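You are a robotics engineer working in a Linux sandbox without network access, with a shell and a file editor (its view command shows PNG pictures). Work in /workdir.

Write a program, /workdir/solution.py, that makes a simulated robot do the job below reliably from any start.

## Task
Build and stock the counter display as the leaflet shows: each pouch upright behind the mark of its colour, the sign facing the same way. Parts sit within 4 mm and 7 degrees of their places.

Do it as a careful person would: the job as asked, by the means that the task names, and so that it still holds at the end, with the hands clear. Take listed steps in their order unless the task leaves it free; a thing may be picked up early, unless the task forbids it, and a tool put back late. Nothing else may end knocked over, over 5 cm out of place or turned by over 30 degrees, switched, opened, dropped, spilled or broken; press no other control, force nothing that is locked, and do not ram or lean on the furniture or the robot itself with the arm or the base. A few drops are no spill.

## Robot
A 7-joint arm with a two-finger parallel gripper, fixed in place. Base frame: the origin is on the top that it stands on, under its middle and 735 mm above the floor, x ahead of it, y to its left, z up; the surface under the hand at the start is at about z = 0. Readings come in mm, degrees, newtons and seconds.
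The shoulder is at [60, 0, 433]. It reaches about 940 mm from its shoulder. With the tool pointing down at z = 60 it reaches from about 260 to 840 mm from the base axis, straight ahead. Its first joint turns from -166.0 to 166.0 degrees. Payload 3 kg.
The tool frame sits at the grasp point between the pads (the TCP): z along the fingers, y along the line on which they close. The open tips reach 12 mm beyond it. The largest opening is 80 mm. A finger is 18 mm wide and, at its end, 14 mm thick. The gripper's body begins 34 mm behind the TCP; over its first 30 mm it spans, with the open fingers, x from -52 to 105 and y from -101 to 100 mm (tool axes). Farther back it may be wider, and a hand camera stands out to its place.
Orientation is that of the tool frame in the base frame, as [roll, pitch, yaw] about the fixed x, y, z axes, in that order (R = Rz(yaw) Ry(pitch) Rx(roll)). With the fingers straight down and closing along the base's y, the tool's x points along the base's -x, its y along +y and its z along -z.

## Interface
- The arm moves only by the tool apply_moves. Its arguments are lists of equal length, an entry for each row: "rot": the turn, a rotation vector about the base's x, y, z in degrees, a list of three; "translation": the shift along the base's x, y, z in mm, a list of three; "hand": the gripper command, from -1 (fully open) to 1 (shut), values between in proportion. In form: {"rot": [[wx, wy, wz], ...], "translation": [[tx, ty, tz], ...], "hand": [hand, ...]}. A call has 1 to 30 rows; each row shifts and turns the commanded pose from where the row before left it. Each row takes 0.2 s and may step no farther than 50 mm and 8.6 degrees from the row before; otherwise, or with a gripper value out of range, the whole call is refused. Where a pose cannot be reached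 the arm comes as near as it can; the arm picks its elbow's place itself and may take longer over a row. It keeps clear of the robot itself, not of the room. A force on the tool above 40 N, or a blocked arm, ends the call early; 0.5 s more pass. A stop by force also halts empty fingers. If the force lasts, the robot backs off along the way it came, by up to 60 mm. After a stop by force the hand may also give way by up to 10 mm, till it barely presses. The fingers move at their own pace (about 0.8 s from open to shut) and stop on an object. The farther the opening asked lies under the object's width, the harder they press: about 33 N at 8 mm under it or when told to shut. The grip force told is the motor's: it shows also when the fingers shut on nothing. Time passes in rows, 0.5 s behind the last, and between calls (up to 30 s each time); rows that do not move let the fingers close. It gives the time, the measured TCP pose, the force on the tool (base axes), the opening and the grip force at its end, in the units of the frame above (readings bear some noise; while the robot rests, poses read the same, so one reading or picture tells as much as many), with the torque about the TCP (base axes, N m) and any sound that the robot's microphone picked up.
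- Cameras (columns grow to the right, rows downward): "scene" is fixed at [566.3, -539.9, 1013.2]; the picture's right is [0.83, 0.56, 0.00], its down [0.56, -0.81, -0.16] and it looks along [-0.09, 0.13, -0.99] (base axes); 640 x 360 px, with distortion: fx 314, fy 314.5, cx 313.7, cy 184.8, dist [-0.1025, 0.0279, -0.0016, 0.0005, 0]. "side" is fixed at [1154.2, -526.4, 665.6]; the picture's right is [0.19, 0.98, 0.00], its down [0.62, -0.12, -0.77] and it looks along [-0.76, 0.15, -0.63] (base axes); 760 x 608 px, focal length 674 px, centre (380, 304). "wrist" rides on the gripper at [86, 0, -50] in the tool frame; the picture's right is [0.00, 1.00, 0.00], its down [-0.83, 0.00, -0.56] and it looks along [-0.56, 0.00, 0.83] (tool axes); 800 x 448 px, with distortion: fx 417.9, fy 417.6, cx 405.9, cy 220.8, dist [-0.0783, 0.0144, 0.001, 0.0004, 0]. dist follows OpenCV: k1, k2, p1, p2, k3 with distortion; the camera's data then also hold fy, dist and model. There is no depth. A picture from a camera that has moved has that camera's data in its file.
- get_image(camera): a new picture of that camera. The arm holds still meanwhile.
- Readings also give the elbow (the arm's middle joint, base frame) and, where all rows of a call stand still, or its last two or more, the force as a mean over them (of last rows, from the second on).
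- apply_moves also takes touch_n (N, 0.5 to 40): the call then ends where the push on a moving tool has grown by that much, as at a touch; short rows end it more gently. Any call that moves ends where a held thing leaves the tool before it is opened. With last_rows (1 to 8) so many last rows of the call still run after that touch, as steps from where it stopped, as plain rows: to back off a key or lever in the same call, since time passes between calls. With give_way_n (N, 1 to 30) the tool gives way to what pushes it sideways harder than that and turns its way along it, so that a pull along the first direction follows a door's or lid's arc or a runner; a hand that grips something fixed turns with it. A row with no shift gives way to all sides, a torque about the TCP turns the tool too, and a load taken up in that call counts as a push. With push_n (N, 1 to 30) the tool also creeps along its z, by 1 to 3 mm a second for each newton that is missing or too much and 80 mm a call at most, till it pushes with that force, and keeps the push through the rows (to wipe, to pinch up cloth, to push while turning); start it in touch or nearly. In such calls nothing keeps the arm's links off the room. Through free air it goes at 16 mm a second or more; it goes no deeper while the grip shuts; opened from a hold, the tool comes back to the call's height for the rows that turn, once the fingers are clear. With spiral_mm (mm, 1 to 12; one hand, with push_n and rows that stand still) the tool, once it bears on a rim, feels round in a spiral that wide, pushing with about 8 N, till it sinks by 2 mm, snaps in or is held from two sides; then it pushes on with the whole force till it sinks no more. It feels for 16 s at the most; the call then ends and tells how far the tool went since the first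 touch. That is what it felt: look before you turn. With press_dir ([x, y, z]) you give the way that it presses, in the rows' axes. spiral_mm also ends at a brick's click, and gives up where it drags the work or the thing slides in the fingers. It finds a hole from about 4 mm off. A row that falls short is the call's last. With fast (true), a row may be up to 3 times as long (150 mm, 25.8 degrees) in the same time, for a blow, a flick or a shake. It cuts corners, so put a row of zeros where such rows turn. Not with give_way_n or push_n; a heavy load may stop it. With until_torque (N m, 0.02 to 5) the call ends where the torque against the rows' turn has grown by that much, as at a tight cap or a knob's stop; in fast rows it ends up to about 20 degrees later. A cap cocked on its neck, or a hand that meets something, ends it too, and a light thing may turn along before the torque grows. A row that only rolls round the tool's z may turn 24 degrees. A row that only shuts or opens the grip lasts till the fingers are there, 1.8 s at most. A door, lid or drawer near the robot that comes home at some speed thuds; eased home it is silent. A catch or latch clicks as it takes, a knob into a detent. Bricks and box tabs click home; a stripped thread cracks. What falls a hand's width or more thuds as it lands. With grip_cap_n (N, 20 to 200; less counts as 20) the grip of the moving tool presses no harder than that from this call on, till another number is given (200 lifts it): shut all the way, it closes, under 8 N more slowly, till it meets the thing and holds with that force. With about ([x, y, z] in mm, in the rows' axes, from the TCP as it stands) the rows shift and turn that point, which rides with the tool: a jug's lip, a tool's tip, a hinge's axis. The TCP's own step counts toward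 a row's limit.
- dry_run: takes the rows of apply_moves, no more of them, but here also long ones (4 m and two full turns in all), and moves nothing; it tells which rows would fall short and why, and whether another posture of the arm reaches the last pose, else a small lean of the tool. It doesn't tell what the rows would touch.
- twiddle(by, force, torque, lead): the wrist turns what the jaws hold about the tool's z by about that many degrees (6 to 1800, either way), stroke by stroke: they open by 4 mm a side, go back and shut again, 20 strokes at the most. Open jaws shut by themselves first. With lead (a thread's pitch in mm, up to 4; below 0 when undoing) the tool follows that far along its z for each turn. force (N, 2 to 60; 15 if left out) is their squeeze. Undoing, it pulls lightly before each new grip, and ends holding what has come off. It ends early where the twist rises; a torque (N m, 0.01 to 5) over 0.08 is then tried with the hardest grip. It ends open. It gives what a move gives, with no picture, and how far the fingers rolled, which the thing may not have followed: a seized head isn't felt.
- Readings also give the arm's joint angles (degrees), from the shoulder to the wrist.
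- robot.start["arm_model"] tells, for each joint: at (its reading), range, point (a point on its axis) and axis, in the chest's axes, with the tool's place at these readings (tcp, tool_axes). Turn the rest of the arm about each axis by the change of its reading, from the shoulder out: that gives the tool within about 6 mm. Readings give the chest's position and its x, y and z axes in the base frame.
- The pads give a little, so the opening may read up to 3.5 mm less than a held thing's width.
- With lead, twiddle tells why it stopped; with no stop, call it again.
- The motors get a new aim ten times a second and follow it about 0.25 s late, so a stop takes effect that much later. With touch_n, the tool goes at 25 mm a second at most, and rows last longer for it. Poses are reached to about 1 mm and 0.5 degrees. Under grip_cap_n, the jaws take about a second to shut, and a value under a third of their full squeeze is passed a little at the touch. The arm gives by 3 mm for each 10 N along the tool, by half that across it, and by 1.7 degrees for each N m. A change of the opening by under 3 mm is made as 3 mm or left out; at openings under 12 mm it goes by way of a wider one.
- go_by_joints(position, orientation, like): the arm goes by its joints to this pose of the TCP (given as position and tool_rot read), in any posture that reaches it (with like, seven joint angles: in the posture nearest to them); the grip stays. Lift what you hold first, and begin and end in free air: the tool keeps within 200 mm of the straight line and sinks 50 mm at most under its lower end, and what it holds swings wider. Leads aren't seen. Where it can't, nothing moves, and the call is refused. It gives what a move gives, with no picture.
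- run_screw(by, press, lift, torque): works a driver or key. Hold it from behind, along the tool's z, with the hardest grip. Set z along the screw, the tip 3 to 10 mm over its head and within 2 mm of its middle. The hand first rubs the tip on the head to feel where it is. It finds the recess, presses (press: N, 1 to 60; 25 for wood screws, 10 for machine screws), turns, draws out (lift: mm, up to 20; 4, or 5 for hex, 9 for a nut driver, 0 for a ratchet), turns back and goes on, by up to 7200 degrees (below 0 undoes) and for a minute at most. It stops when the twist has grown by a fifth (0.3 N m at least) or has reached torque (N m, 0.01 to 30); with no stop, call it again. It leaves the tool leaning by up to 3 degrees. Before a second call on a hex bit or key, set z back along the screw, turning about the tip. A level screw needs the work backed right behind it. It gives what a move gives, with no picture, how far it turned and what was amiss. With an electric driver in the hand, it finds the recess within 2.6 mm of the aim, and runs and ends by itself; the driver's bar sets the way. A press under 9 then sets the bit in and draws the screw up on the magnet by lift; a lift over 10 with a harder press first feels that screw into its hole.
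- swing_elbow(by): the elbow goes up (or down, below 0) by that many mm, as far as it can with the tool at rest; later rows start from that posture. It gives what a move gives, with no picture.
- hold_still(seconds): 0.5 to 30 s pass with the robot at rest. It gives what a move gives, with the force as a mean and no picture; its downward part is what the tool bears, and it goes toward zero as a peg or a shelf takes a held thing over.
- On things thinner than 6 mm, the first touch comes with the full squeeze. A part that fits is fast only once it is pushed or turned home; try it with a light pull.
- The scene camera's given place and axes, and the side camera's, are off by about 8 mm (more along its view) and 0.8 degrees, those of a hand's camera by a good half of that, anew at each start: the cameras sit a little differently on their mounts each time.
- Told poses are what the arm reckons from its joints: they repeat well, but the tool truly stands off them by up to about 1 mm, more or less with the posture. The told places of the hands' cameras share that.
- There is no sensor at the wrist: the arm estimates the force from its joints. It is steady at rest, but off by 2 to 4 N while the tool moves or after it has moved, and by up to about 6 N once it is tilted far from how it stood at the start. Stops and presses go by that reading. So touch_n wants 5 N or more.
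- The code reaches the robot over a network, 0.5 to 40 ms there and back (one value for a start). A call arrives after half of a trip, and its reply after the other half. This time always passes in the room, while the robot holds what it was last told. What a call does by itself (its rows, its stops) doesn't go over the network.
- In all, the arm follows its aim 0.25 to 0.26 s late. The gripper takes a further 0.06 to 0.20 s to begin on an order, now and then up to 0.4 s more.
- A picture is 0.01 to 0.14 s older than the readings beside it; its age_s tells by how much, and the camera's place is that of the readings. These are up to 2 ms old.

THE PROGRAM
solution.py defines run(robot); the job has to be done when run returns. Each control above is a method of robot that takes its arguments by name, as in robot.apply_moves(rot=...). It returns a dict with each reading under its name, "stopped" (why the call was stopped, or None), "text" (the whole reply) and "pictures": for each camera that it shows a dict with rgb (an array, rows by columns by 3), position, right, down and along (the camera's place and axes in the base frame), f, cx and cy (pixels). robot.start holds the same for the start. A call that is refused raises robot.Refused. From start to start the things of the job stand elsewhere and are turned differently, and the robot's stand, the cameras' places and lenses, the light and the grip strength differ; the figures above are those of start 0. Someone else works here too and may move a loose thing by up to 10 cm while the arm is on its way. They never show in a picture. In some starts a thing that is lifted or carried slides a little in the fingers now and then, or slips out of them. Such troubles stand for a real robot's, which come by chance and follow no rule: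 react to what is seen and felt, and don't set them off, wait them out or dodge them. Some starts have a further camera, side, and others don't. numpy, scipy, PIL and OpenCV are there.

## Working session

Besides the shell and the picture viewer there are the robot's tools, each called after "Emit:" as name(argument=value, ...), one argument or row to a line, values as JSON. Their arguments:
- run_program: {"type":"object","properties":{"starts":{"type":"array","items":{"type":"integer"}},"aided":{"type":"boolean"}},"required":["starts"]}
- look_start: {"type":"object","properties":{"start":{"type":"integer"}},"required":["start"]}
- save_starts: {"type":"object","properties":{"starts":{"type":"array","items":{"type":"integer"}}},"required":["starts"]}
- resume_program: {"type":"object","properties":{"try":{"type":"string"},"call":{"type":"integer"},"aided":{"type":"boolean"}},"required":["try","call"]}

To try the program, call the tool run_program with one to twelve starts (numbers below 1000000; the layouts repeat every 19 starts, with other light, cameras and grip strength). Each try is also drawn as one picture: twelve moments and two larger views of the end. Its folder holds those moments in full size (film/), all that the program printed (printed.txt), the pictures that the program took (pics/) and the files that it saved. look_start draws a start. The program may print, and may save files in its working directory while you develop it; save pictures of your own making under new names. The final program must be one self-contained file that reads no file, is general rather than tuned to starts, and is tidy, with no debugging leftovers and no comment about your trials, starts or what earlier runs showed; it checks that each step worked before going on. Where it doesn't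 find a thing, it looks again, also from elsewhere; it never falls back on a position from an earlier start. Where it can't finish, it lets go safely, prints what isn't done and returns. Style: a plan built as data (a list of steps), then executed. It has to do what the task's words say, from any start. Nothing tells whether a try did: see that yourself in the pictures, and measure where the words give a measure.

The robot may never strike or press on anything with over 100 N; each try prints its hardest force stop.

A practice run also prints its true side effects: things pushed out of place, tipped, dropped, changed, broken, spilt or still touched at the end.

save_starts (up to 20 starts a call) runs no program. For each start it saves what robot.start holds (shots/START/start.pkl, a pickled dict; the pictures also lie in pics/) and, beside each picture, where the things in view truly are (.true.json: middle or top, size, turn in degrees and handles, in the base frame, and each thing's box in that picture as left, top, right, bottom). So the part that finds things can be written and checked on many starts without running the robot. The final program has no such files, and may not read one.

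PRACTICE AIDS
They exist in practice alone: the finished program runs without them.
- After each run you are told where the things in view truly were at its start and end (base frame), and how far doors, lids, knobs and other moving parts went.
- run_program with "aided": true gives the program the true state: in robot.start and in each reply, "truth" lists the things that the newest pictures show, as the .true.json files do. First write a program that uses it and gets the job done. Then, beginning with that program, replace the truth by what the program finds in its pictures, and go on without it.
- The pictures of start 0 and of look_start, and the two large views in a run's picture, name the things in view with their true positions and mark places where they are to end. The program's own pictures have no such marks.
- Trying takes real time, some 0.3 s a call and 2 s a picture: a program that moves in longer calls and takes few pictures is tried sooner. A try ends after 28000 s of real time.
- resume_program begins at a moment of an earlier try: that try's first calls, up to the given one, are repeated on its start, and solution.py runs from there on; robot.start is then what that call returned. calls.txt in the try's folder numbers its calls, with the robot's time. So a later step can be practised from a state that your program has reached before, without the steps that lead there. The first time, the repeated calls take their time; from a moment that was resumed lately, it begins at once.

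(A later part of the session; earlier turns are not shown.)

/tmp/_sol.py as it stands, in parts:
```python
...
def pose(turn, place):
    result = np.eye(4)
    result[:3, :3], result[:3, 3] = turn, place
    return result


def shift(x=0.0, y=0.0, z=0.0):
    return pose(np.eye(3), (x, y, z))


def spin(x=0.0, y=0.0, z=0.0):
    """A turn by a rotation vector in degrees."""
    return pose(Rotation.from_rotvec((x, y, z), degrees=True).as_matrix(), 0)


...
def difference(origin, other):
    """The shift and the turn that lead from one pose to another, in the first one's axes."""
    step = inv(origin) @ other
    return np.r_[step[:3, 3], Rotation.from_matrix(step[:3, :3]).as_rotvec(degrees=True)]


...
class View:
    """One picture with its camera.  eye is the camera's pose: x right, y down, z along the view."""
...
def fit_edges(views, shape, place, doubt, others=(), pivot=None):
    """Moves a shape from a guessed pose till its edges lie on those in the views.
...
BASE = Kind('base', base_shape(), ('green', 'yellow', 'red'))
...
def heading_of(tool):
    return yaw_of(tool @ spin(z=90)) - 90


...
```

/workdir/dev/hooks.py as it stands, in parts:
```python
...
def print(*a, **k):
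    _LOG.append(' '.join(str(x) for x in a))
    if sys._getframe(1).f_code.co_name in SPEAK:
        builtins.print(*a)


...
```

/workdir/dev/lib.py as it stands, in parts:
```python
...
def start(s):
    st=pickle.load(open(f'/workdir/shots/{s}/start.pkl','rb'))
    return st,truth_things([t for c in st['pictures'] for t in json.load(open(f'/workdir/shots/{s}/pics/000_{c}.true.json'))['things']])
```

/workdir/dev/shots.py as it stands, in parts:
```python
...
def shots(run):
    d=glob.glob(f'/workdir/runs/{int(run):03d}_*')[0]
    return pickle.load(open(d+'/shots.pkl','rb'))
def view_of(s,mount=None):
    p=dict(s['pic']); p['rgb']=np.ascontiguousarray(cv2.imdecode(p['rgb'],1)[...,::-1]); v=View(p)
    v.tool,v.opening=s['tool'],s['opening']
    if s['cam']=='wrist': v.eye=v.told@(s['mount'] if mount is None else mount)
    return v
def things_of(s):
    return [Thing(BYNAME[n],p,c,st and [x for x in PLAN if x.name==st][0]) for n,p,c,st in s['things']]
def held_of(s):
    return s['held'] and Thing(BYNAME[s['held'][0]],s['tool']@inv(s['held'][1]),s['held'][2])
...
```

View /tmp/v.png

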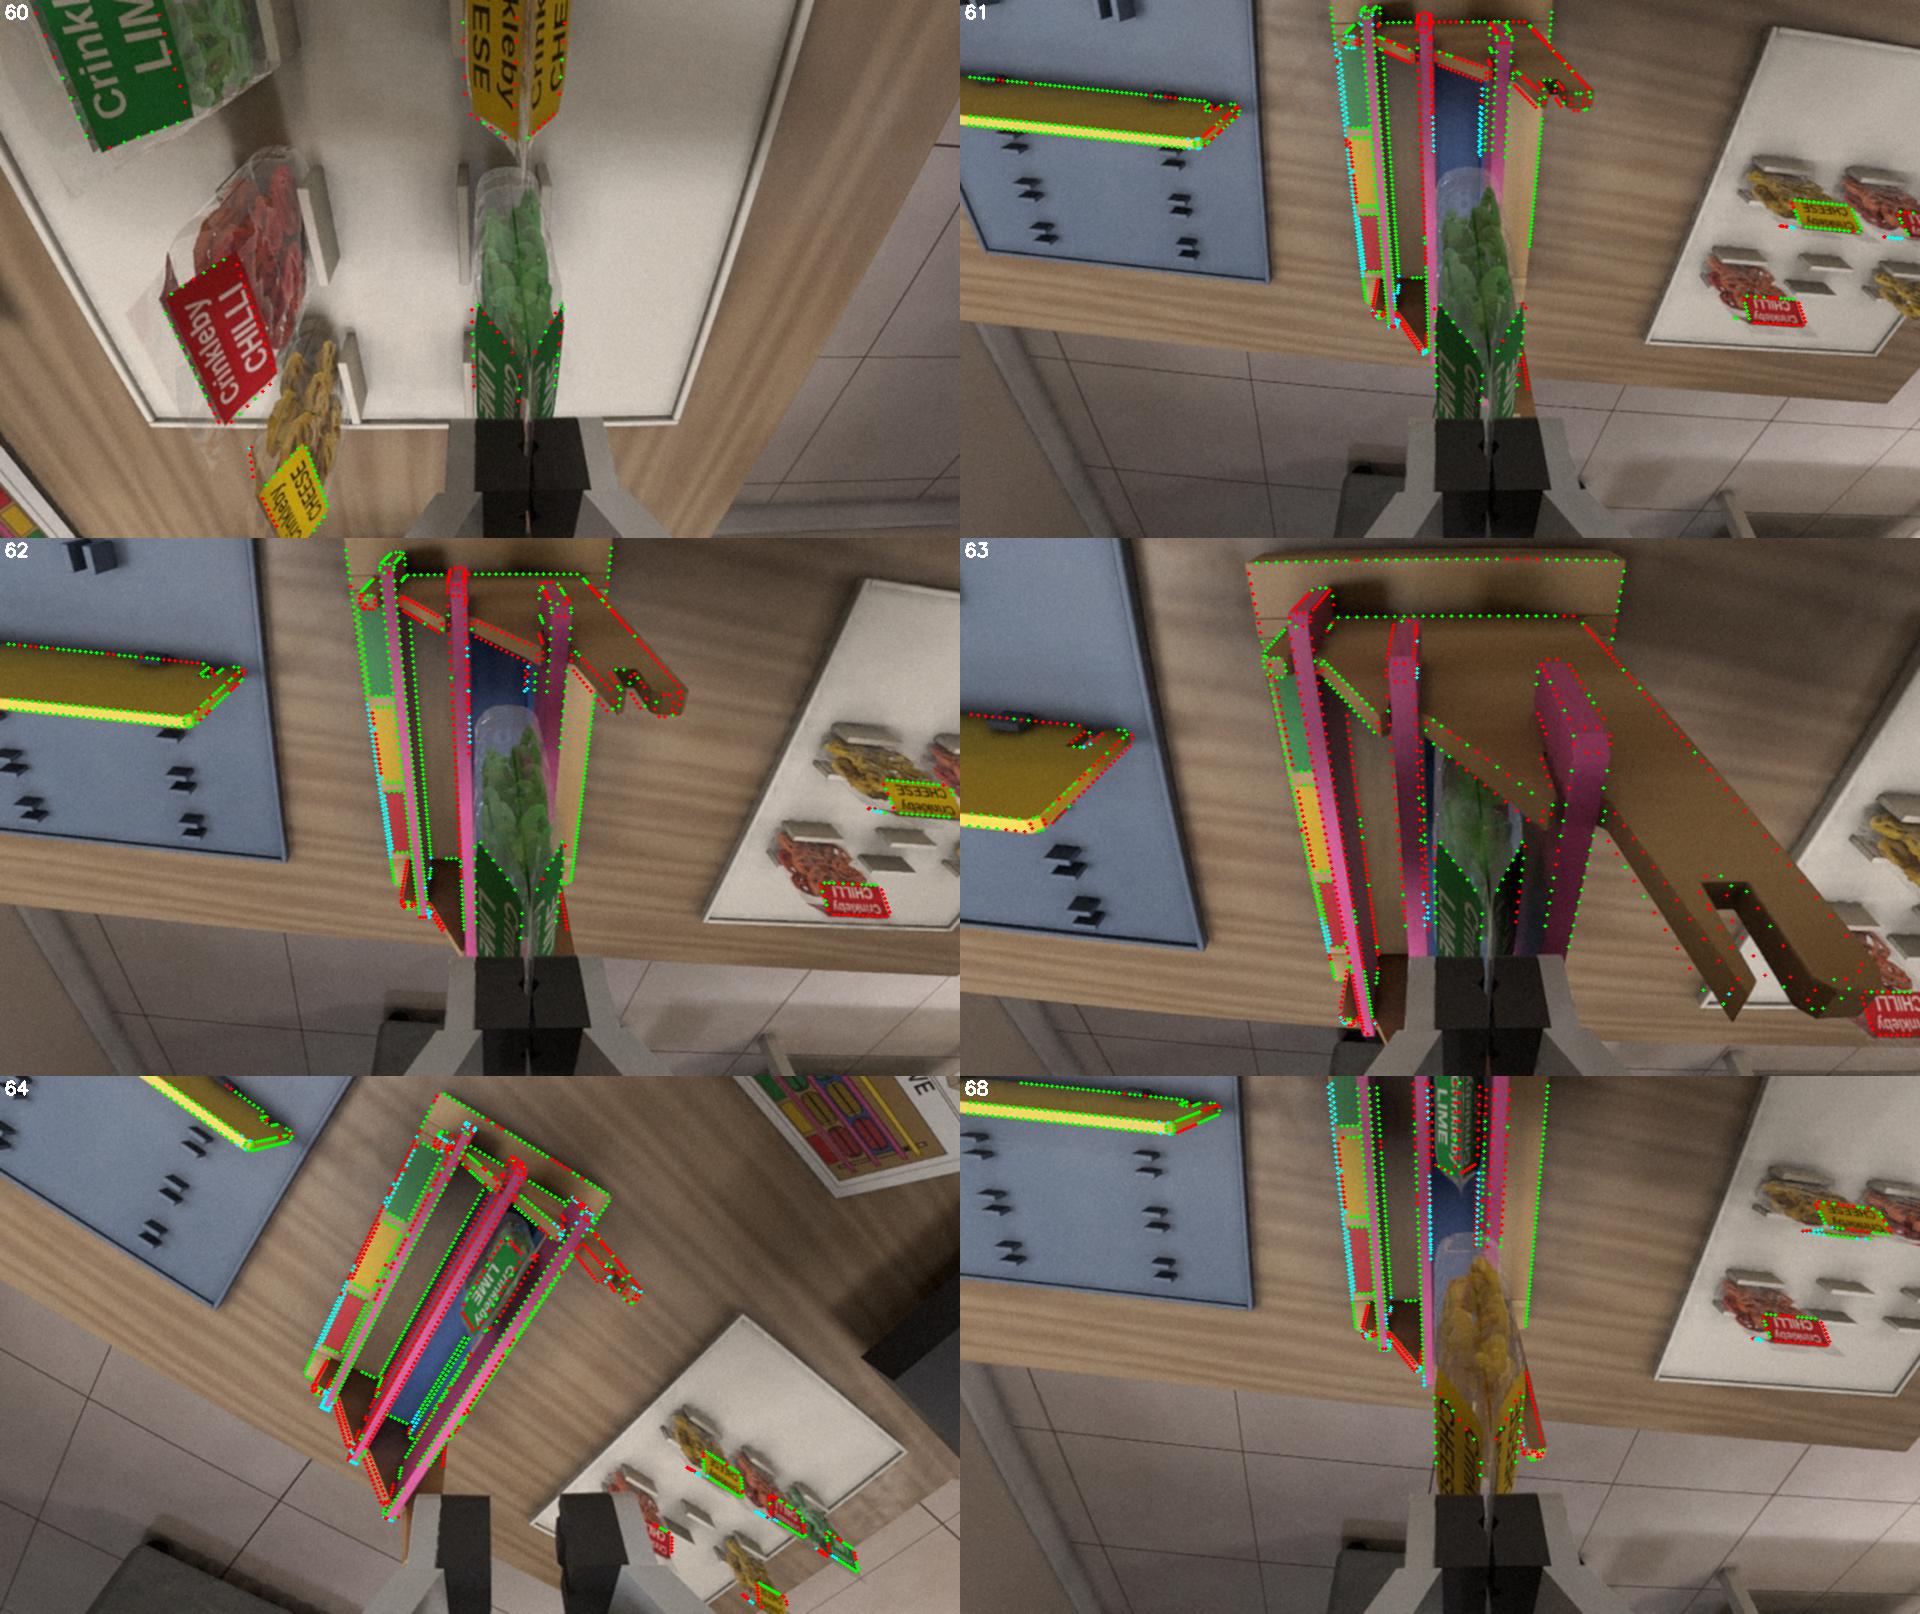

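```bash
cd /workdir; cat > /tmp/g.py <<'E'
import sys; sys.path.insert(0,'/workdir/dev')
from shots import *
S=shots(10); M=S[-1]['mount']
ref=shift(399.6,373,0)@spin(z=97.9)
for n,s in enumerate(S):
    if s['cam']!='wrist' or n<4: continue
    if not set(s['stack'])&{'sight','inspect'} and n>9: continue
    v=view_of(s,M); T=things_of(s); b=[t for t in T if t.kind is BASE][0]
    o=[t for t in T if t is not b]+([held_of(s)] if s['held'] else [])
    f=fit_edges([v],BASE.shape,ref,(1.5,1.5,.6,.15,.15,.7),o)
    t=inv(ref)@v.tool
    print(n,s['held'] and s['held'][0][:5],'used',difference(ref,b.pose).round(1),'fit',difference(ref,f.pose),'sd',f.spread[:3],'%.2f %d'%(f.support,f.count),'tool',t[:3,3].round(),round(heading_of(t)))
E
python3 /tmp/g.py
```

```text
4 None used [-0.2 -1.4  0.   0.   0.   0.1] fit [ 0.07  0.03  0.22  0.05  0.03 -0.02] sd [0.06 0.05 0.13] 0.98 562 tool [ 57. -42. 233.] -218
5 None used [-0.2 -1.4  0.   0.   0.   0.1] fit [-0.13 -0.33  0.49  0.09  0.02  0.01] sd [0.04 0.08 0.07] 0.96 576 tool [ -13. -114.  214.] 82
6 None used [-0.2 -1.4  0.   0.   0.   0.1] fit [ 0.11  0.01  0.29  0.01  0.01 -0.05] sd [0.04 0.04 0.11] 1.00 564 tool [-12. -19. 243.] 52
7 None used [-0.2 -1.4  0.   0.   0.   0.1] fit [ 0.58 -0.05  0.05  0.08 -0.03 -0.04] sd [0.09 0.05 0.12] 0.98 548 tool [-104.  -44.  213.] 22
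8 None used [-0.2 -1.4  0.   0.   0.   0.1] fit [ 0.06 -0.06 -0.44  0.05 -0.03  0.  ] sd [0.06 0.06 0.15] 0.93 480 tool [-55.  41. 233.] -38
9 None used [-0.2 -1.4  0.   0.   0.   0.1] fit [ 0.14  0.24 -0.29  0.15  0.02 -0.01] sd [0.05 0.05 0.09] 0.99 496 tool [  2.  22. 242.] -98
19 side used [ 0.1 -0.   0.1  0.1  0.  -0. ] fit [ 0.31  0.75 -0.35  0.1  -0.06 -0.03] sd [0.07 0.08 0.21] 0.95 387 tool [-96.  41. 351.] -90
20 side used [ 0.3  0.8 -0.3  0.2 -0.1 -0. ] fit [ 0.49 -0.11 -0.16  0.14 -0.08  0.02] sd [0.06 0.07 0.11] 0.92 451 tool [-95.  41. 176.] -90
21 side used [ 0.5 -0.1 -0.2  0.2 -0.1  0. ] fit [ 0.44 -0.04 -0.01  0.1  -0.07 -0.05] sd [0.06 0.07 0.1 ] 0.97 407 tool [-96.  41. 157.] -90
22 None used [ 0.4 -0.  -0.   0.1 -0.1 -0. ] fit [ 0.43  0.4  -0.12  0.04 -0.03 -0.07] sd [0.09 0.06 0.22] 0.97 331 tool [-100.    8.  288.] -60
26 side used [ 0.4  0.4 -0.1  0.1 -0.1 -0.1] fit [-0.37  0.33 -0.44  0.03  0.02 -0.09] sd [0.07 0.1  0.27] 0.98 302 tool [ 95.  41. 351.] -90
27 side used [-0.4  0.4 -0.4  0.1  0.  -0.1] fit [-0.25 -0.4  -0.09  0.04  0.03 -0.07] sd [0.07 0.09 0.14] 0.94 352 tool [ 94.  41. 176.] -90
28 side used [-0.2 -0.4 -0.1  0.1  0.1 -0.1] fit [-0.34  0.1  -0.2  -0.03  0.01  0.04] sd [0.06 0.13 0.19] 0.90 362 tool [ 95.  42. 157.] -90
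29 None used [-0.3 -0.  -0.3 -0.1  0.1 -0. ] fit [-0.22  0.34  0.06 -0.01  0.01  0.04] sd [0.12 0.09 0.28] 0.98 192 tool [ 90.   9. 288.] -60
33 step  used [-0.3  0.3 -0.1 -0.1  0.   0. ] fit [-0.23  0.38  0.1   0.01  0.   -0.02] sd [0.35 0.21 0.52] 0.89 95 tool [ 34. -61. 269.] 0
34 step  used [-0.2  0.4  0.  -0.1  0.  -0. ] fit [-0.24  0.32  0.32  0.02 -0.   -0.05] sd [0.31 0.17 0.4 ] 0.95 150 tool [ 34. -61. 213.] 0
35 step  used [-0.2  0.3  0.3  0.   0.  -0. ] fit [ 0.15  0.06  0.44 -0.02  0.05 -0.07] sd [0.07 0.05 0.05] 0.90 167 tool [34. 24. 81.] 0
36 None used [ 0.1  0.1  0.5 -0.   0.1 -0.1] fit [ 0.2   0.26 -0.05  0.08  0.06  0.  ] sd [0.09 0.04 0.16] 0.99 286 tool [ -6.   3. 241.] 30
40 rail used [0.2 0.3 0.  0.1 0.1 0. ] fit [ 0.19  0.18 -0.05  0.04  0.   -0.06] sd [0.14 0.05 0.19] 1.00 221 tool [  2. -41. 230.] 0
41 rail used [ 0.3  0.2 -0.1  0.2  0.  -0.1] fit [ 0.54  0.28  0.05 -0.01  0.01  0.  ] sd [0.13 0.04 0.19] 0.96 147 tool [  2. -40.  97.] 0
42 rail used [ 0.6  0.3  0.1  0.1  0.  -0. ] fit [ 0.34  0.01  0.87  0.04  0.08 -0.02] sd [0.1  0.04 0.14] 0.99 115 tool [  3. -40.  56.] 0
43 None used [ 0.4  0.1  0.9  0.2  0.2 -0. ] fit [-0.08  0.5   0.34 -0.02  0.04 -0.04] sd [0.07 0.06 0.16] 1.00 314 tool [ -4. -43. 242.] 30
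47 rail used [-0.1  0.5  0.4 -0.   0.1 -0. ] fit [ 0.12  0.35 -0.11  0.07  0.02 -0.07] sd [0.16 0.05 0.23] 0.98 171 tool [  3.  -8. 245.] 0
48 rail used [ 0.1  0.4 -0.   0.   0.1 -0.1] fit [ 0.51  0.21  0.1   0.11  0.02 -0.07] sd [0.14 0.03 0.11] 0.96 204 tool [  3.  -8. 151.] 0
49 rail used [ 0.5  0.2  0.1  0.2  0.  -0.1] fit [ 0.24  0.22  0.29  0.03  0.03 -0.06] sd [0.15 0.03 0.07] 0.90 198 tool [  2.  -8. 109.] 0
50 None used [ 0.3  0.2  0.3  0.1  0.  -0.1] fit [-0.1   0.45 -0.09 -0.01  0.02 -0.03] sd [0.1  0.06 0.21] 0.97 257 tool [ -5. -12. 281.] 30
54 rail used [-0.1  0.4 -0.  -0.   0.1 -0. ] fit [ 0.2   0.68 -0.11  0.01  0.01 -0.19] sd [0.26 0.19 0.52] 0.83 56 tool [  1.  24. 245.] 0
55 rail used [ 0.2  0.7 -0.1 -0.   0.1 -0.2] fit [ 0.4   0.33 -0.13  0.02 -0.02 -0.14] sd [0.21 0.05 0.15] 0.94 138 tool [  2.  25. 187.] 0
56 rail used [ 0.4  0.3 -0.1  0.1 -0.  -0.1] fit [ 0.    0.22 -0.28  0.01 -0.01 -0.1 ] sd [1.5  0.05 0.11] 0.85 143 tool [  3.  24. 145.] 0
57 None used [ 0.4  0.2 -0.3  0.1 -0.  -0.1] fit [-0.05  0.2  -0.14  0.04  0.06 -0.05] sd [0.15 0.07 0.31] 0.92 198 tool [ -3.  20. 316.] 30
61 pouch used [-0.   0.3 -0.2  0.2  0.1 -0. ] fit [ 0.56  0.31 -0.64  0.02  0.02 -0.08] sd [0.16 0.09 0.31] 0.96 97 tool [-56.   8. 298.] 0
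62 pouch used [ 0.6  0.4 -0.6  0.2  0.  -0.1] fit [ 0.61  0.47 -0.4   0.01 -0.01 -0.07] sd [0.11 0.06 0.21] 0.97 149 tool [-57.   8. 242.] 0
63 pouch used [ 0.7  0.5 -0.5  0.2 -0.1 -0.1] fit [ 0.34  0.27  0.17  0.02  0.01 -0.03] sd [0.07 0.07 0.17] 0.95 176 tool [-57.   9. 158.] 0
64 None used [ 0.4  0.3  0.2  0.2 -0.  -0. ] fit [ 0.31  0.58 -0.04  0.01  0.04 -0.  ] sd [0.11 0.06 0.28] 0.93 261 tool [-63.   5. 303.] 30
68 pouch used [ 0.3  0.6  0.   0.1  0.1 -0. ] fit [ 0.04  0.34 -0.32 -0.   -0.    0.  ] sd [0.22 0.12 0.39] 0.97 94 tool [ -2.   9. 299.] 0
```

```bash
cd /workdir; cat > /tmp/g.py <<'E'
import sys; sys.path.insert(0,'/workdir/dev')
from shots import *
np.set_printoptions(precision=5)
S=shots(10)
for s in (4,0,1):
    st,T=start(s); p=st['pictures']['wrist']; print({k:p[k] for k in ('position','right','down','along')},st['position'],st['tool_rot'])
    tool=pose(Rotation.from_euler('xyz', st['tool_rot'], degrees=True).as_matrix(), st['position']); print(difference(np.eye(4),inv(tool)@View(p).told))
for n in (40,42,63): p=S[n]['pic']; print({k:p[k] for k in ('position','right','down','along')}, S[n]['tool'][:3,3])
E
python3 /tmp/g.py; grep -n "apply_moves" runs/010_start4/log.txt | cut -c1-120; cat runs/010_start4/pics/195_wrist.json | head -c 900
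```

```text
{'position': array([ 63.3, 522.6, 366. ]), 'right': array([ 0.002 ,  1.    , -0.0011]), 'down': array([ 0.8275, -0.001 ,  0.5615]), 'along': array([ 0.5615, -0.002 , -0.8275])} [150.4, 521.7, 315.7] [-179.9, 0.0, 179.9]
[ 87.10144   0.66019 -50.30123 -26.78269 -26.73236  87.10653]
{'position': array([ 152.5, -494.2,  400. ]), 'right': array([-0.0001,  1.    , -0.0016]), 'down': array([0.8266, 0.001 , 0.5627]), 'along': array([ 0.5627, -0.0013, -0.8266])} [237.8, -495.1, 349.7] [-180.0, 0.0, 180.0]
[ 85.3       0.9     -50.3     -26.75156 -26.88987  87.03528]
{'position': array([ 214.1, -402.3,  348.8]), 'right': array([0.0013, 1.    , 0.0008]), 'down': array([ 0.8267, -0.0014,  0.5626]), 'along': array([ 0.5626, -0.    , -0.8267])} [299.1, -401.6, 298.4] [180.0, 0.0, 180.0]
[ 85.       -0.7     -50.4     -26.83997 -26.8038   87.15069]
{'position': array([450.3, 302.1, 291.8]), 'right': array([-0.99  , -0.1412,  0.0052]), 'down': array([-0.1246,  0.8896,  0.4394]), 'along': array([-0.0667,  0.4343, -0.8983])} [439.46824 380.50769 229.73377]
{'position': array([449.1, 302.4, 117.7]), 'right': array([-0.9908, -0.1353,  0.0038]), 'down': array([-0.1197,  0.8891,  0.4419]), 'along': array([-0.0631,  0.4373, -0.8971])} [438.8044  381.05166  55.85157]
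{'position': array([410.7, 227.9, 206.9]), 'right': array([-0.9906, -0.1365,  0.0077]), 'down': array([-0.1074,  0.8122,  0.5734]), 'along': array([-0.0846,  0.5672, -0.8192])} [399.00223 314.94008 157.86433]
29:  [82] apply_moves t=114.3 p=[364.8, 271.4, 171.3] F=[1.1, 0.1, 0.0] o=5.8 j=[46, 11, -4, 156, -8, 10, 41] stop=stopp
30:  [89] apply_moves t=122.7 p=[371.9, 272.4, 157.0] F=[0.5, 1.3, 1.7] o=5.8 j=[39, 14, 2, 153, -1, 13, 34] stop=stoppe
54:  [125] apply_moves t=167.2 p=[345.8, 460.8, 156.8] F=[0.9, -1.2, 1.4] o=5.8 j=[50, 27, 8, 128, -9, 25, 57] stop=stop
101:  [193] apply_moves t=270.2 p=[439.6, 379.9, 55.8] F=[2.5, 0.8, 2.5] o=5.5 j=[46, 42, -1, 120, -15, 24, -39] stop=st
125:  [226] apply_moves t=315.2 p=[408.7, 375.8, 108.9] F=[1.9, 1.8, 2.1] o=4.9 j=[45, 31, 2, 132, -1, 17, -50] stop=sto
192:  [322] apply_moves t=439.9 p=[392.0, 368.6, 244.3] F=[1.1, 0.6, 3.7] o=0.9 j=[54, 10, -6, 138, 0, 34, -50] stop=stocat: runs/010_start4/pics/195_wrist.json: No such file or directory
```

```bash
cd /workdir; ls; ls src dev runs; wc -l src/*.py dev/*.py; cat src/00_head.py src/10_geometry.py src/20_vision.py
```

```text
__pycache__
dev
pics
runs
shots
solution.py
src
start0
tab.py
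dev:
aided.py
base0.py
build.sh
conf.py
explib.py
fit0.py
geo.py
hooks.py
kin.py
lib.py
refine.py
shots.py
show.py

runs:
002_start1
003_start2
004_start14
005_start1
006_start4
007_start4
008_start0
008_start4
009_start4
010_start4

src:
00_head.py
10_geometry.py
20_vision.py
25_kinds.py
30_arm.py
40_planner.py
60_job.py
   20 src/00_head.py
  178 src/10_geometry.py
  216 src/20_vision.py
   72 src/25_kinds.py
  171 src/30_arm.py
  167 src/40_planner.py
  229 src/60_job.py
   29 dev/aided.py
    7 dev/base0.py
    5 dev/conf.py
   30 dev/explib.py
   23 dev/fit0.py
   24 dev/geo.py
   91 dev/hooks.py
   54 dev/kin.py
   29 dev/lib.py
   27 dev/refine.py
   33 dev/shots.py
   15 dev/show.py
 1420 total
"""Builds and stocks the counter display.  Lengths are in mm, angles in degrees, forces in N."""
import math
from dataclasses import dataclass, field, replace
from functools import lru_cache
from itertools import product

import cv2
import numpy as np
from numpy.linalg import inv
from scipy.optimize import least_squares
from scipy.spatial import ConvexHull, cKDTree
from scipy.spatial.transform import Rotation

SIDE_X = 95.2
MARK_X = (-59.1, 0.0, 59.1)
EDGE_NOISE = 0.5
PITCHES = (0, -8, 8, -15, 15, -22, 22, -29, 29, -36, 36, -43, 43)
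AJAR = 14.0         # the opening with which the fingers go round a part
FLOOR = 6.0         # of the trays
TOUCH = 7.0


# ---------------------------------------------------------------- geometry

def unit(vector):
    return np.asarray(vector, float) / np.linalg.norm(vector)


def wrap(angle):
    return (angle + 180) % 360 - 180


def pose(turn, place):
    result = np.eye(4)
    result[:3, :3], result[:3, 3] = turn, place
    return result


def shift(x=0.0, y=0.0, z=0.0):
    return pose(np.eye(3), (x, y, z))


def spin(x=0.0, y=0.0, z=0.0):
    """A turn by a rotation vector in degrees."""
    return pose(Rotation.from_rotvec((x, y, z), degrees=True).as_matrix(), 0)


def nudge(change):
    return shift(*change[:3]) @ spin(*change[3:])


def difference(origin, other):
    """The shift and the turn that lead from one pose to another, in the first one's axes."""
    step = inv(origin) @ other
    return np.r_[step[:3, 3], Rotation.from_matrix(step[:3, :3]).as_rotvec(degrees=True)]


def apply(transform, points):
    return np.asarray(points, float) @ transform[:3, :3].T + transform[:3, 3]


def yaw_of(transform):
    return np.degrees(np.arctan2(transform[1, 0], transform[0, 0]))


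def hand_turn(heading, pitch=0.0):
    """Fingers down and the hand camera looking toward heading; pitch swings the fingertips that way."""
    return spin(z=heading) @ spin(y=180 - pitch)


def box(x, y, z):
    return np.array(list(product(x, y, z)), float)


def outline(corners):
    return [(corner, corners[(i + 1) % len(corners)]) for i, corner in enumerate(corners)]


class Shape:
    """Convex solids (for hiding and clearance) and the edges that show in pictures."""

    def __init__(self, solids, edges=()):
        hulls = [ConvexHull(corners) for corners in solids]
        faces = [np.unique(hull.equations.round(6), axis=0) for hull in hulls]
        self.faces = np.array([np.resize(face, (max(map(len, faces)), 4)) for face in faces])
        self.corners = np.vstack(solids)
        self.middle = (self.corners.min(0) + self.corners.max(0)) / 2
        self.radius = np.linalg.norm(self.corners - self.middle, axis=1).max()
        skin = []
        for hull in hulls:
            for a, b, c in hull.points[hull.simplices]:
                count = int(max(np.linalg.norm(b - a), np.linalg.norm(c - a)) / 3) + 1
                u, v = np.array([(i, j) for i in range(count + 1) for j in range(count + 1 - i)]).T / count
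                skin.append(a + np.outer(u, b - a) + np.outer(v, c - a))
        skin = np.vstack([self.corners] + skin)
        self.skin = skin[np.unique((skin / 5).round(), axis=0, return_index=True)[1]]
        samples = []
        for number, (a, b) in enumerate(np.array(edges, float)):
            length = np.linalg.norm(b - a)
            count = max(2, int(length / 3.5))
            for share in (np.arange(count) + 1) / (count + 1):
                samples.append((*(a + share * (b - a)), *(b - a) / length, number))
        samples = np.array(samples).reshape(-1, 7)
        self.points, self.tangents, self.edge_numbers = samples[:, :3], samples[:, 3:6], samples[:, 6]

    def distance(self, points):
        """A lower bound of each point's distance from the shape, below 0 inside."""
        return (points @ self.faces[..., :3].transpose(0, 2, 1) + self.faces[:, None, :, 3]).max(2).min(0)

    def hides(self, points, eye, grown):
        near = points @ self.faces[..., :3].transpose(0, 2, 1) + self.faces[:, None, :, 3] - grown
        far = (self.faces[..., :3] @ eye + self.faces[..., 3] - grown)[:, None]
        with np.errstate(divide='ignore', invalid='ignore'):
            crossing = near / (near - far)
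        enters = np.where(near > 0, np.where(far > 0, 2, crossing), 0).max(2)
        leaves = np.where((far > 0) & (near <= 0), crossing, 1).min(2)
        return (enters < leaves).any(0)


def extrusion(profile, thickness, axis):
    """An upright profile, drawn out along x (axis 0) or y (axis 1)."""
    def corner(u, z, side):
        return (side * thickness / 2, u, z) if axis == 0 else (u, side * thickness / 2, z)

    sides = outline(profile)
    cuts = sorted({u for u, _ in profile})
    solids = []
    for left, right in zip(cuts, cuts[1:]):
        spans = [sorted(side) for side in sides if min(side)[0] <= left and max(side)[0] >= right]
        solids.append([corner(u, np.interp(u, *zip(*span)), side)
                       for span in spans for u in (left, right) for side in (-1, 1)])
    edges = [(corner(*a, side), corner(*b, side)) for a, b in sides for side in (-1, 1) if math.dist(a, b) > 3]
    edges += [(corner(*a, -1), corner(*a, 1)) for a in profile]
    return Shape(solids, edges)


def side_shape():
    def notch(y, top):
        return [(y - 5.5, top), (y - 3.45, top - 2), (y - 3.45, top - 18),
                (y + 3.45, top - 18), (y + 3.45, top - 2), (y + 5.5, top)]

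    notches = notch(-40, 56) + notch(-8, 96) + notch(24, 131.2) + notch(40, 168)
    return extrusion([(-53, 0), (-53, 52.5), (-50, 56)] + notches + [(50, 168), (53, 165), (53, 0)], 6, 0)


def board_shape(height):
    """A rail or the sign: a board with two notches in its lower edge."""
    half = [(89.3, 0), (91.3, 2), (91.3, 18), (99.5, 18), (99.5, 2), (101.5, 0),
            (110, 0), (110, height - 3), (107, height)]
    return extrusion(half + [(-x, z) for x, z in half[::-1]], 6, 1)


def step_shape():
    return extrusion([(-18.8, 0), (-18.8, 48), (13.2, 48), (13.2, 61.8), (18.8, 61.8), (18.8, 0)], 180.6, 0)


def pouch_shape():
    """The film is clear, so only the two labels give edges."""
    body = box((-27.5, 27.5), (-10.5, 10.5), (0, 56))
    roof = np.vstack([box((-27.5, 27.5), (-10.5, 10.5), (56,)), box((-27.5, 27.5), (-0.4, 0.4), (80,))])
    fin = box((-27.5, 27.5), (-0.4, 0.4), (80, 92))
    labels = [[(-22.6, s * 0.8, 82.4), (22.6, s * 0.8, 82.4), (22.6, s * 9.9, 62.9), (-22.6, s * 9.9, 62.9)]
              for s in (-1, 1)]
    return Shape([body, roof, fin], [edge for label in labels for edge in outline(label)])


def base_shape():
    inner, outer, end, front, back, top = SIDE_X - 3.4, SIDE_X + 3.4, 53.5, -11.9, 27.9, 24
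    solids = [box((-inner, inner), (-66, front), (0, top)), box((-inner, inner), (back, 66), (0, top)),
              box((-inner, inner), (front - 1, back + 1), (0, 16))]
    edges = outline([(-118, -66, top), (118, -66, top), (118, 66, top), (-118, 66, top)])
    edges += [((-inner, y, z), (inner, y, z)) for y in (front, back) for z in (16, top)]
    for s in (-1, 1):
        solids += [box((s * outer, s * 118), (-66, 66), (0, top))]
        solids += [box((s * (inner - 1), s * (outer + 1)), (y * end, y * 66), (0, top)) for y in (-1, 1)]
        slot = [(inner, front), (inner, -end), (outer, -end), (outer, end), (inner, end), (inner, back)]
        edges += outline([(s * x, y, top) for x, y in slot])[:-1]
    for x in MARK_X:
        edges += outline([(x - 26, -63.6, 24.6), (x + 26, -63.6, 24.6), (x + 26, -46.6, 24.6), (x - 26, -46.6, 24.6)])
    return Shape(solids, edges)


@lru_cache(maxsize=None)
def finger_shape(opening):
    solids = []
    for s in (-1, 1):
        y = s * opening / 2
        solids += [box((-9, 9), (y, y + s * 14), (-8, 12)),
                   np.vstack([box((-9, 9), (y, y + s * 15), (-6,)), box((-11, 11), (y, y + s * 27), (-24, -34))])]
    return Shape(solids)


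def palm_shape():
    """The hand without its fingers: body, counter block, wrist, camera and the camera's stalk."""
    camera = apply(shift(86, 0, -50) @ spin(y=-34), box((-17, 17), (-17, 17), (-32, 0)))
    stalk = np.vstack([box((22,), (-7, 7), (-103, -87)), box((92,), (-7, 7), (-81, -65))])
    return Shape([box((-24, 24), (-101, 100), (-110, -34)), box((-52, -22), (-20, 20), (-95, -34)),
                  box((-50, 50), (-101, 50), (-260, -100)), camera, stalk])


# ---------------------------------------------------------------- pictures and edge fitting

class View:
    """One picture with its camera.  eye is the camera's pose: x right, y down, z along the view."""

    def __init__(self, picture):
        self.rgb = np.asarray(picture['rgb'])
        self.smooth = cv2.GaussianBlur(self.rgb.astype(np.float32), (0, 0), 0.6)
        axes = Rotation.from_matrix(np.array([picture[key] for key in ('right', 'down', 'along')]).T).as_matrix()
        self.told = pose(axes, picture['position'])
        self.eye = self.told
        self.focal = np.array([picture['f'], picture.get('fy', picture['f'])])
        self.centre = np.array([picture['cx'], picture['cy']])
        self.lens = picture.get('dist', [0] * 5)
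        self.size = np.array(self.rgb.shape[1::-1])
        self.tool = None
        self.opening = None

    def project(self, points, eye=None):
        """Pixels of the points; those behind or far beside the camera land outside the picture."""
        local = apply(inv(self.eye if eye is None else eye), points)
        depth = np.maximum(local[..., 2], 1e-3)
        x, y = np.clip(local[..., 0] / depth, -1.6, 1.6), np.clip(local[..., 1] / depth, -1.6, 1.6)
        k1, k2, p1, p2, k3 = self.lens
        r2 = x * x + y * y
        gain = 1 + r2 * (k1 + r2 * (k2 + r2 * k3))
        bent = np.stack([x * gain + 2 * p1 * x * y + p2 * (r2 + 2 * x * x),
                         y * gain + 2 * p2 * x * y + p1 * (r2 + 2 * y * y)], -1)
        return bent * self.focal + self.centre

    def contains(self, pixels, margin=5):
        return ((pixels > margin) & (pixels < self.size - 1 - margin)).all(-1)

    def open_to(self, points, shape=None, others=()):
        """Which points are in the picture and hidden neither by the fingers nor by other things."""
        seen = self.contains(self.project(points))
        blockers = [(other.shape, other.pose, 0.8) for other in others]
        if shape is not None:
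            blockers.append((*shape, -0.1))
        if self.tool is not None:
            blockers.append((finger_shape(round(self.opening)), self.tool, 2.0))
        for blocker, place, grown in blockers:
            back = inv(place)
            local, eye = apply(back, points), apply(back, self.eye[:3, 3])
            ray = local - eye
            share = np.clip(ray @ (blocker.middle - eye) / (ray * ray).sum(1), 0, 1)
            close = seen & (np.linalg.norm(eye + share[:, None] * ray - blocker.middle, axis=1) < blocker.radius + 3)
            if close.any():
                seen[close] = ~blocker.hides(local[close], eye, grown)
        return seen


class Probes:
    """Short scans across the edges that a thing should show in a view."""

    def __init__(self, view, shape, place, chosen, reach):
        self.view, self.reach = view, reach
        self.local = shape.points[chosen]
        points = apply(place, self.local)
        self.pixels = view.project(points)
        along = view.project(points + shape.tangents[chosen] @ place[:3, :3].T) - self.pixels
        along /= np.linalg.norm(along, axis=1, keepdims=True) + 1e-9
        self.normals = along[:, ::-1] * (-1, 1)
        self.weights = self.uncrowded(shape.edge_numbers[chosen])
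        steps = np.arange(-reach - 1, reach + 1.1, 0.5)
        line = self.pixels[:, None] + steps[:, None] * self.normals[:, None]
        scan = sum(cv2.remap(view.smooth, (line + k * along[:, None]).astype(np.float32), None, cv2.INTER_CUBIC,
                             borderMode=cv2.BORDER_REPLICATE) for k in (-1.5, 0, 1.5)) / 3
        scan /= 2 * np.sqrt(scan.mean((1, 2), keepdims=True).clip(0) + 20)
        slope = np.linalg.norm(scan[:, 2:] - scan[:, :-2], axis=2)
        before, self.slope, after = slope[:, :-2], slope[:, 1:-1], slope[:, 2:]
        floor = max(0.1, 2.2 * np.percentile(slope, 30))
        self.peaks = (self.slope > before) & (self.slope >= after) & (self.slope > floor)
        self.strength = np.where(self.peaks, self.slope / (self.slope + 3 * floor), 0)
        self.offsets = steps[2:-2] + 0.25 * (before - after) / np.minimum(before - 2 * self.slope + after, -1e-6)

    def uncrowded(self, edge_numbers):
        """Less weight where a parallel edge lies so close that the two blur into one."""
        weights = np.ones(len(self.pixels))
        a, b = cKDTree(self.pixels).query_pairs(9, output_type='ndarray').T
        across = np.abs(((self.pixels[a] - self.pixels[b]) * self.normals[a]).sum(1))
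        parallel = np.abs((self.normals[a] * self.normals[b]).sum(1)) > 0.95
        crowded = (edge_numbers[a] != edge_numbers[b]) & parallel & (across < 3.2)
        weights[a[crowded]] = weights[b[crowded]] = 0.15
        return weights

    def slopes(self, transforms):
        """How far each edge moves across itself under each of these changed poses (thing, eye)."""
        moved = [self.view.project(apply(place, self.local), eye) for place, eye in transforms]
        return ((np.array(moved) - self.pixels) * self.normals).sum(2).T

    def votes(self, offsets, blur):
        """The support for each column of trial offsets."""
        width = np.arange(-int(4 * blur) - 1, int(4 * blur) + 2)
        table = np.zeros_like(self.strength)
        padded = np.pad(self.strength, ((0, 0), (len(width) // 2,) * 2))
        for start, k in enumerate(width):
            np.maximum(table, padded[:, start:start + table.shape[1]] * np.exp(-(k / 2 / blur) ** 2 / 2), out=table)
        table[:, [0, -1]] = 0
        index = np.clip(np.rint(2 * (offsets + self.reach)), 0, table.shape[1] - 1).astype(int)
        return self.weights @ np.take_along_axis(table, index, 1)

    def nearest(self, blur):
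        """The offset of the likeliest edge in each scan, and its weight (0 where there is none)."""
        score = np.where(self.peaks, np.sqrt(self.slope) * np.exp(-(self.offsets / blur) ** 2 / 2), 0)
        rows, best = np.arange(len(score)), score.argmax(1)
        return self.offsets[rows, best], self.strength[rows, best] * self.weights

    def found(self):
        return (self.peaks & (np.abs(self.offsets) < 0.9)).any(1)


@dataclass
class Fit:
    pose: np.ndarray
    support: float = 0.0    # the share of the expected edges that are there
    count: float = 0.0      # how many edge points were expected
    spread: np.ndarray = field(default_factory=lambda: np.full(6, np.inf))

    def good(self, support=0.6, count=25):
        return self.support >= support and self.count >= count


def probe(views, shape, place, others, reach, shown=None):
    """Probes for each view, and which edge points they stand for."""
    if shown is None:
        shown = [view.open_to(apply(place, shape.points), (shape, place), others) for view in views]
    return [Probes(view, shape, place, chosen, reach) for view, chosen in zip(views, shown) if chosen.sum() > 3], shown


def fit_edges(views, shape, place, doubt, others=(), pivot=None):
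    """Moves a shape from a guessed pose till its edges lie on those in the views.

    doubt holds the guess's standard deviations: shifts along and turns about the axes of pivot,
    a pose in the shape's frame.
    """
    doubt = np.maximum(np.array(doubt, float), 1e-4)
    pivot = shift(*shape.middle) if pivot is None else pivot
    change, width = np.zeros(6), 1.0
    random = np.random.default_rng(0)

    def placed(step):
        return place @ pivot @ nudge(step) @ inv(pivot)

    def linear(probes):
        return probes.slopes([(placed(change + 0.01 * axis), None) for axis in np.eye(6)]) / 0.01

    for _ in range(4):
        scans, _ = probe(views, shape, placed(change), others, 1)
        if not scans:
            return Fit(place)
        slopes = [linear(scan) for scan in scans]
        sway = np.percentile(np.linalg.norm(np.vstack(slopes) * doubt * width, axis=1), 70)
        if sway < 1:
            break
        scans, _ = probe(views, shape, placed(change), others, int(min(3 * sway + 3, 70)))
        trials, scale = random.normal(size=(1500, 6)) * doubt * width, width
        for _ in range(3):
            trials[0] = 0 if scale == width else trials[0]
            score = sum(scan.votes(slope @ trials.T, max(0.7, sway * scale / width / 5))
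                        for scan, slope in zip(scans, slopes))
            score = score / (score.max() + 1e-9) - 0.004 * (((change + trials) / doubt) ** 2).sum(1)
            leaders = trials[np.argsort(-score)[:20]]
            scale *= 0.4
            trials = np.vstack([leaders, np.repeat(leaders, 30, 0) + random.normal(size=(600, 6)) * doubt * scale])
        change, width = change + leaders[0], width * 0.3
    shown = None
    for blur in (2.5, 2.0, 1.5, 1.2, 1.0, 1.0):
        scans, shown = probe(views, shape, placed(change), others, 5, shown)
        if not scans:
            return Fit(place)
        slopes = np.vstack([linear(scan) for scan in scans])
        offsets, weights = np.hstack([scan.nearest(blur) for scan in scans])
        step = np.zeros(6)
        for _ in range(4):
            trust = weights / (1 + ((offsets - slopes @ step) / (0.4 * blur)) ** 2) ** 2 / EDGE_NOISE ** 2
            normal = slopes.T * trust @ slopes + np.diag(doubt ** -2)
            step = np.linalg.solve(normal, slopes.T @ (trust * offsets) - change / doubt ** 2)
        change += step
    count = sum(scan.weights.sum() for scan in scans)
    support = sum(scan.weights @ scan.found() for scan in scans) / count
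    return Fit(placed(change), support, count, np.sqrt(np.diag(inv(normal))))


def calibrate(views, shape, place, mount):
    """Fits the hand camera's offset on its mount and a level shape's pose to views from all round.

    Returns the offset, the pose, and the worst view's share of edges that are where they should be.
    """
    doubt = np.r_[6, 6, 12, 1, 1, 1, 20, 20, 0.7, 0.1, 0.1, 5, np.tile([0.3, 0.3, 0.3, 0.03, 0.03, 0.03], len(views))]
    sightings = []
    for view in views:
        view.eye = view.told @ mount
        own = fit_edges([view], shape, place, (6, 6, 6, 0.8, 0.8, 1.5))
        own = fit_edges([view], shape, own.pose, (1, 1, 2, 0.5, 0.5, 0.3))
        scans, _ = probe([view], shape, own.pose, (), 5)
        if not scans or not own.good():
            return mount, place, 0.0
        offsets, weights = scans[0].nearest(1.0)
        sightings.append((scans[0], offsets, weights / (1 + (offsets / 0.4) ** 2) ** 2))
    level = shift(*place[:2, 3]) @ spin(z=yaw_of(place))

    def misfits(values):
        return [scan.slopes([(level @ nudge(values[6:12]), scan.view.told @ nudge(values[:6]) @ nudge(wobble))])[:, 0]
                - offsets for (scan, offsets, _), wobble in zip(sightings, values[12:].reshape(-1, 6))]

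    def cost(values):
        edges = [misfit * np.sqrt(weights) / EDGE_NOISE for misfit, (_, _, weights) in zip(misfits(values), sightings)]
        return np.hstack(edges + [values / doubt])

    values = least_squares(cost, np.zeros(len(doubt)), x_scale=doubt, max_nfev=12).x
    wobble = np.abs(values[12:] / doubt[12:]).max()
    shares = [np.average(np.abs(misfit) < 1, weights=weights) for misfit, (_, _, weights) in zip(misfits(values), sightings)]
    return nudge(values[:6]), level @ nudge(values[6:12]), min(shares) if wobble < 6 else 0.0
```

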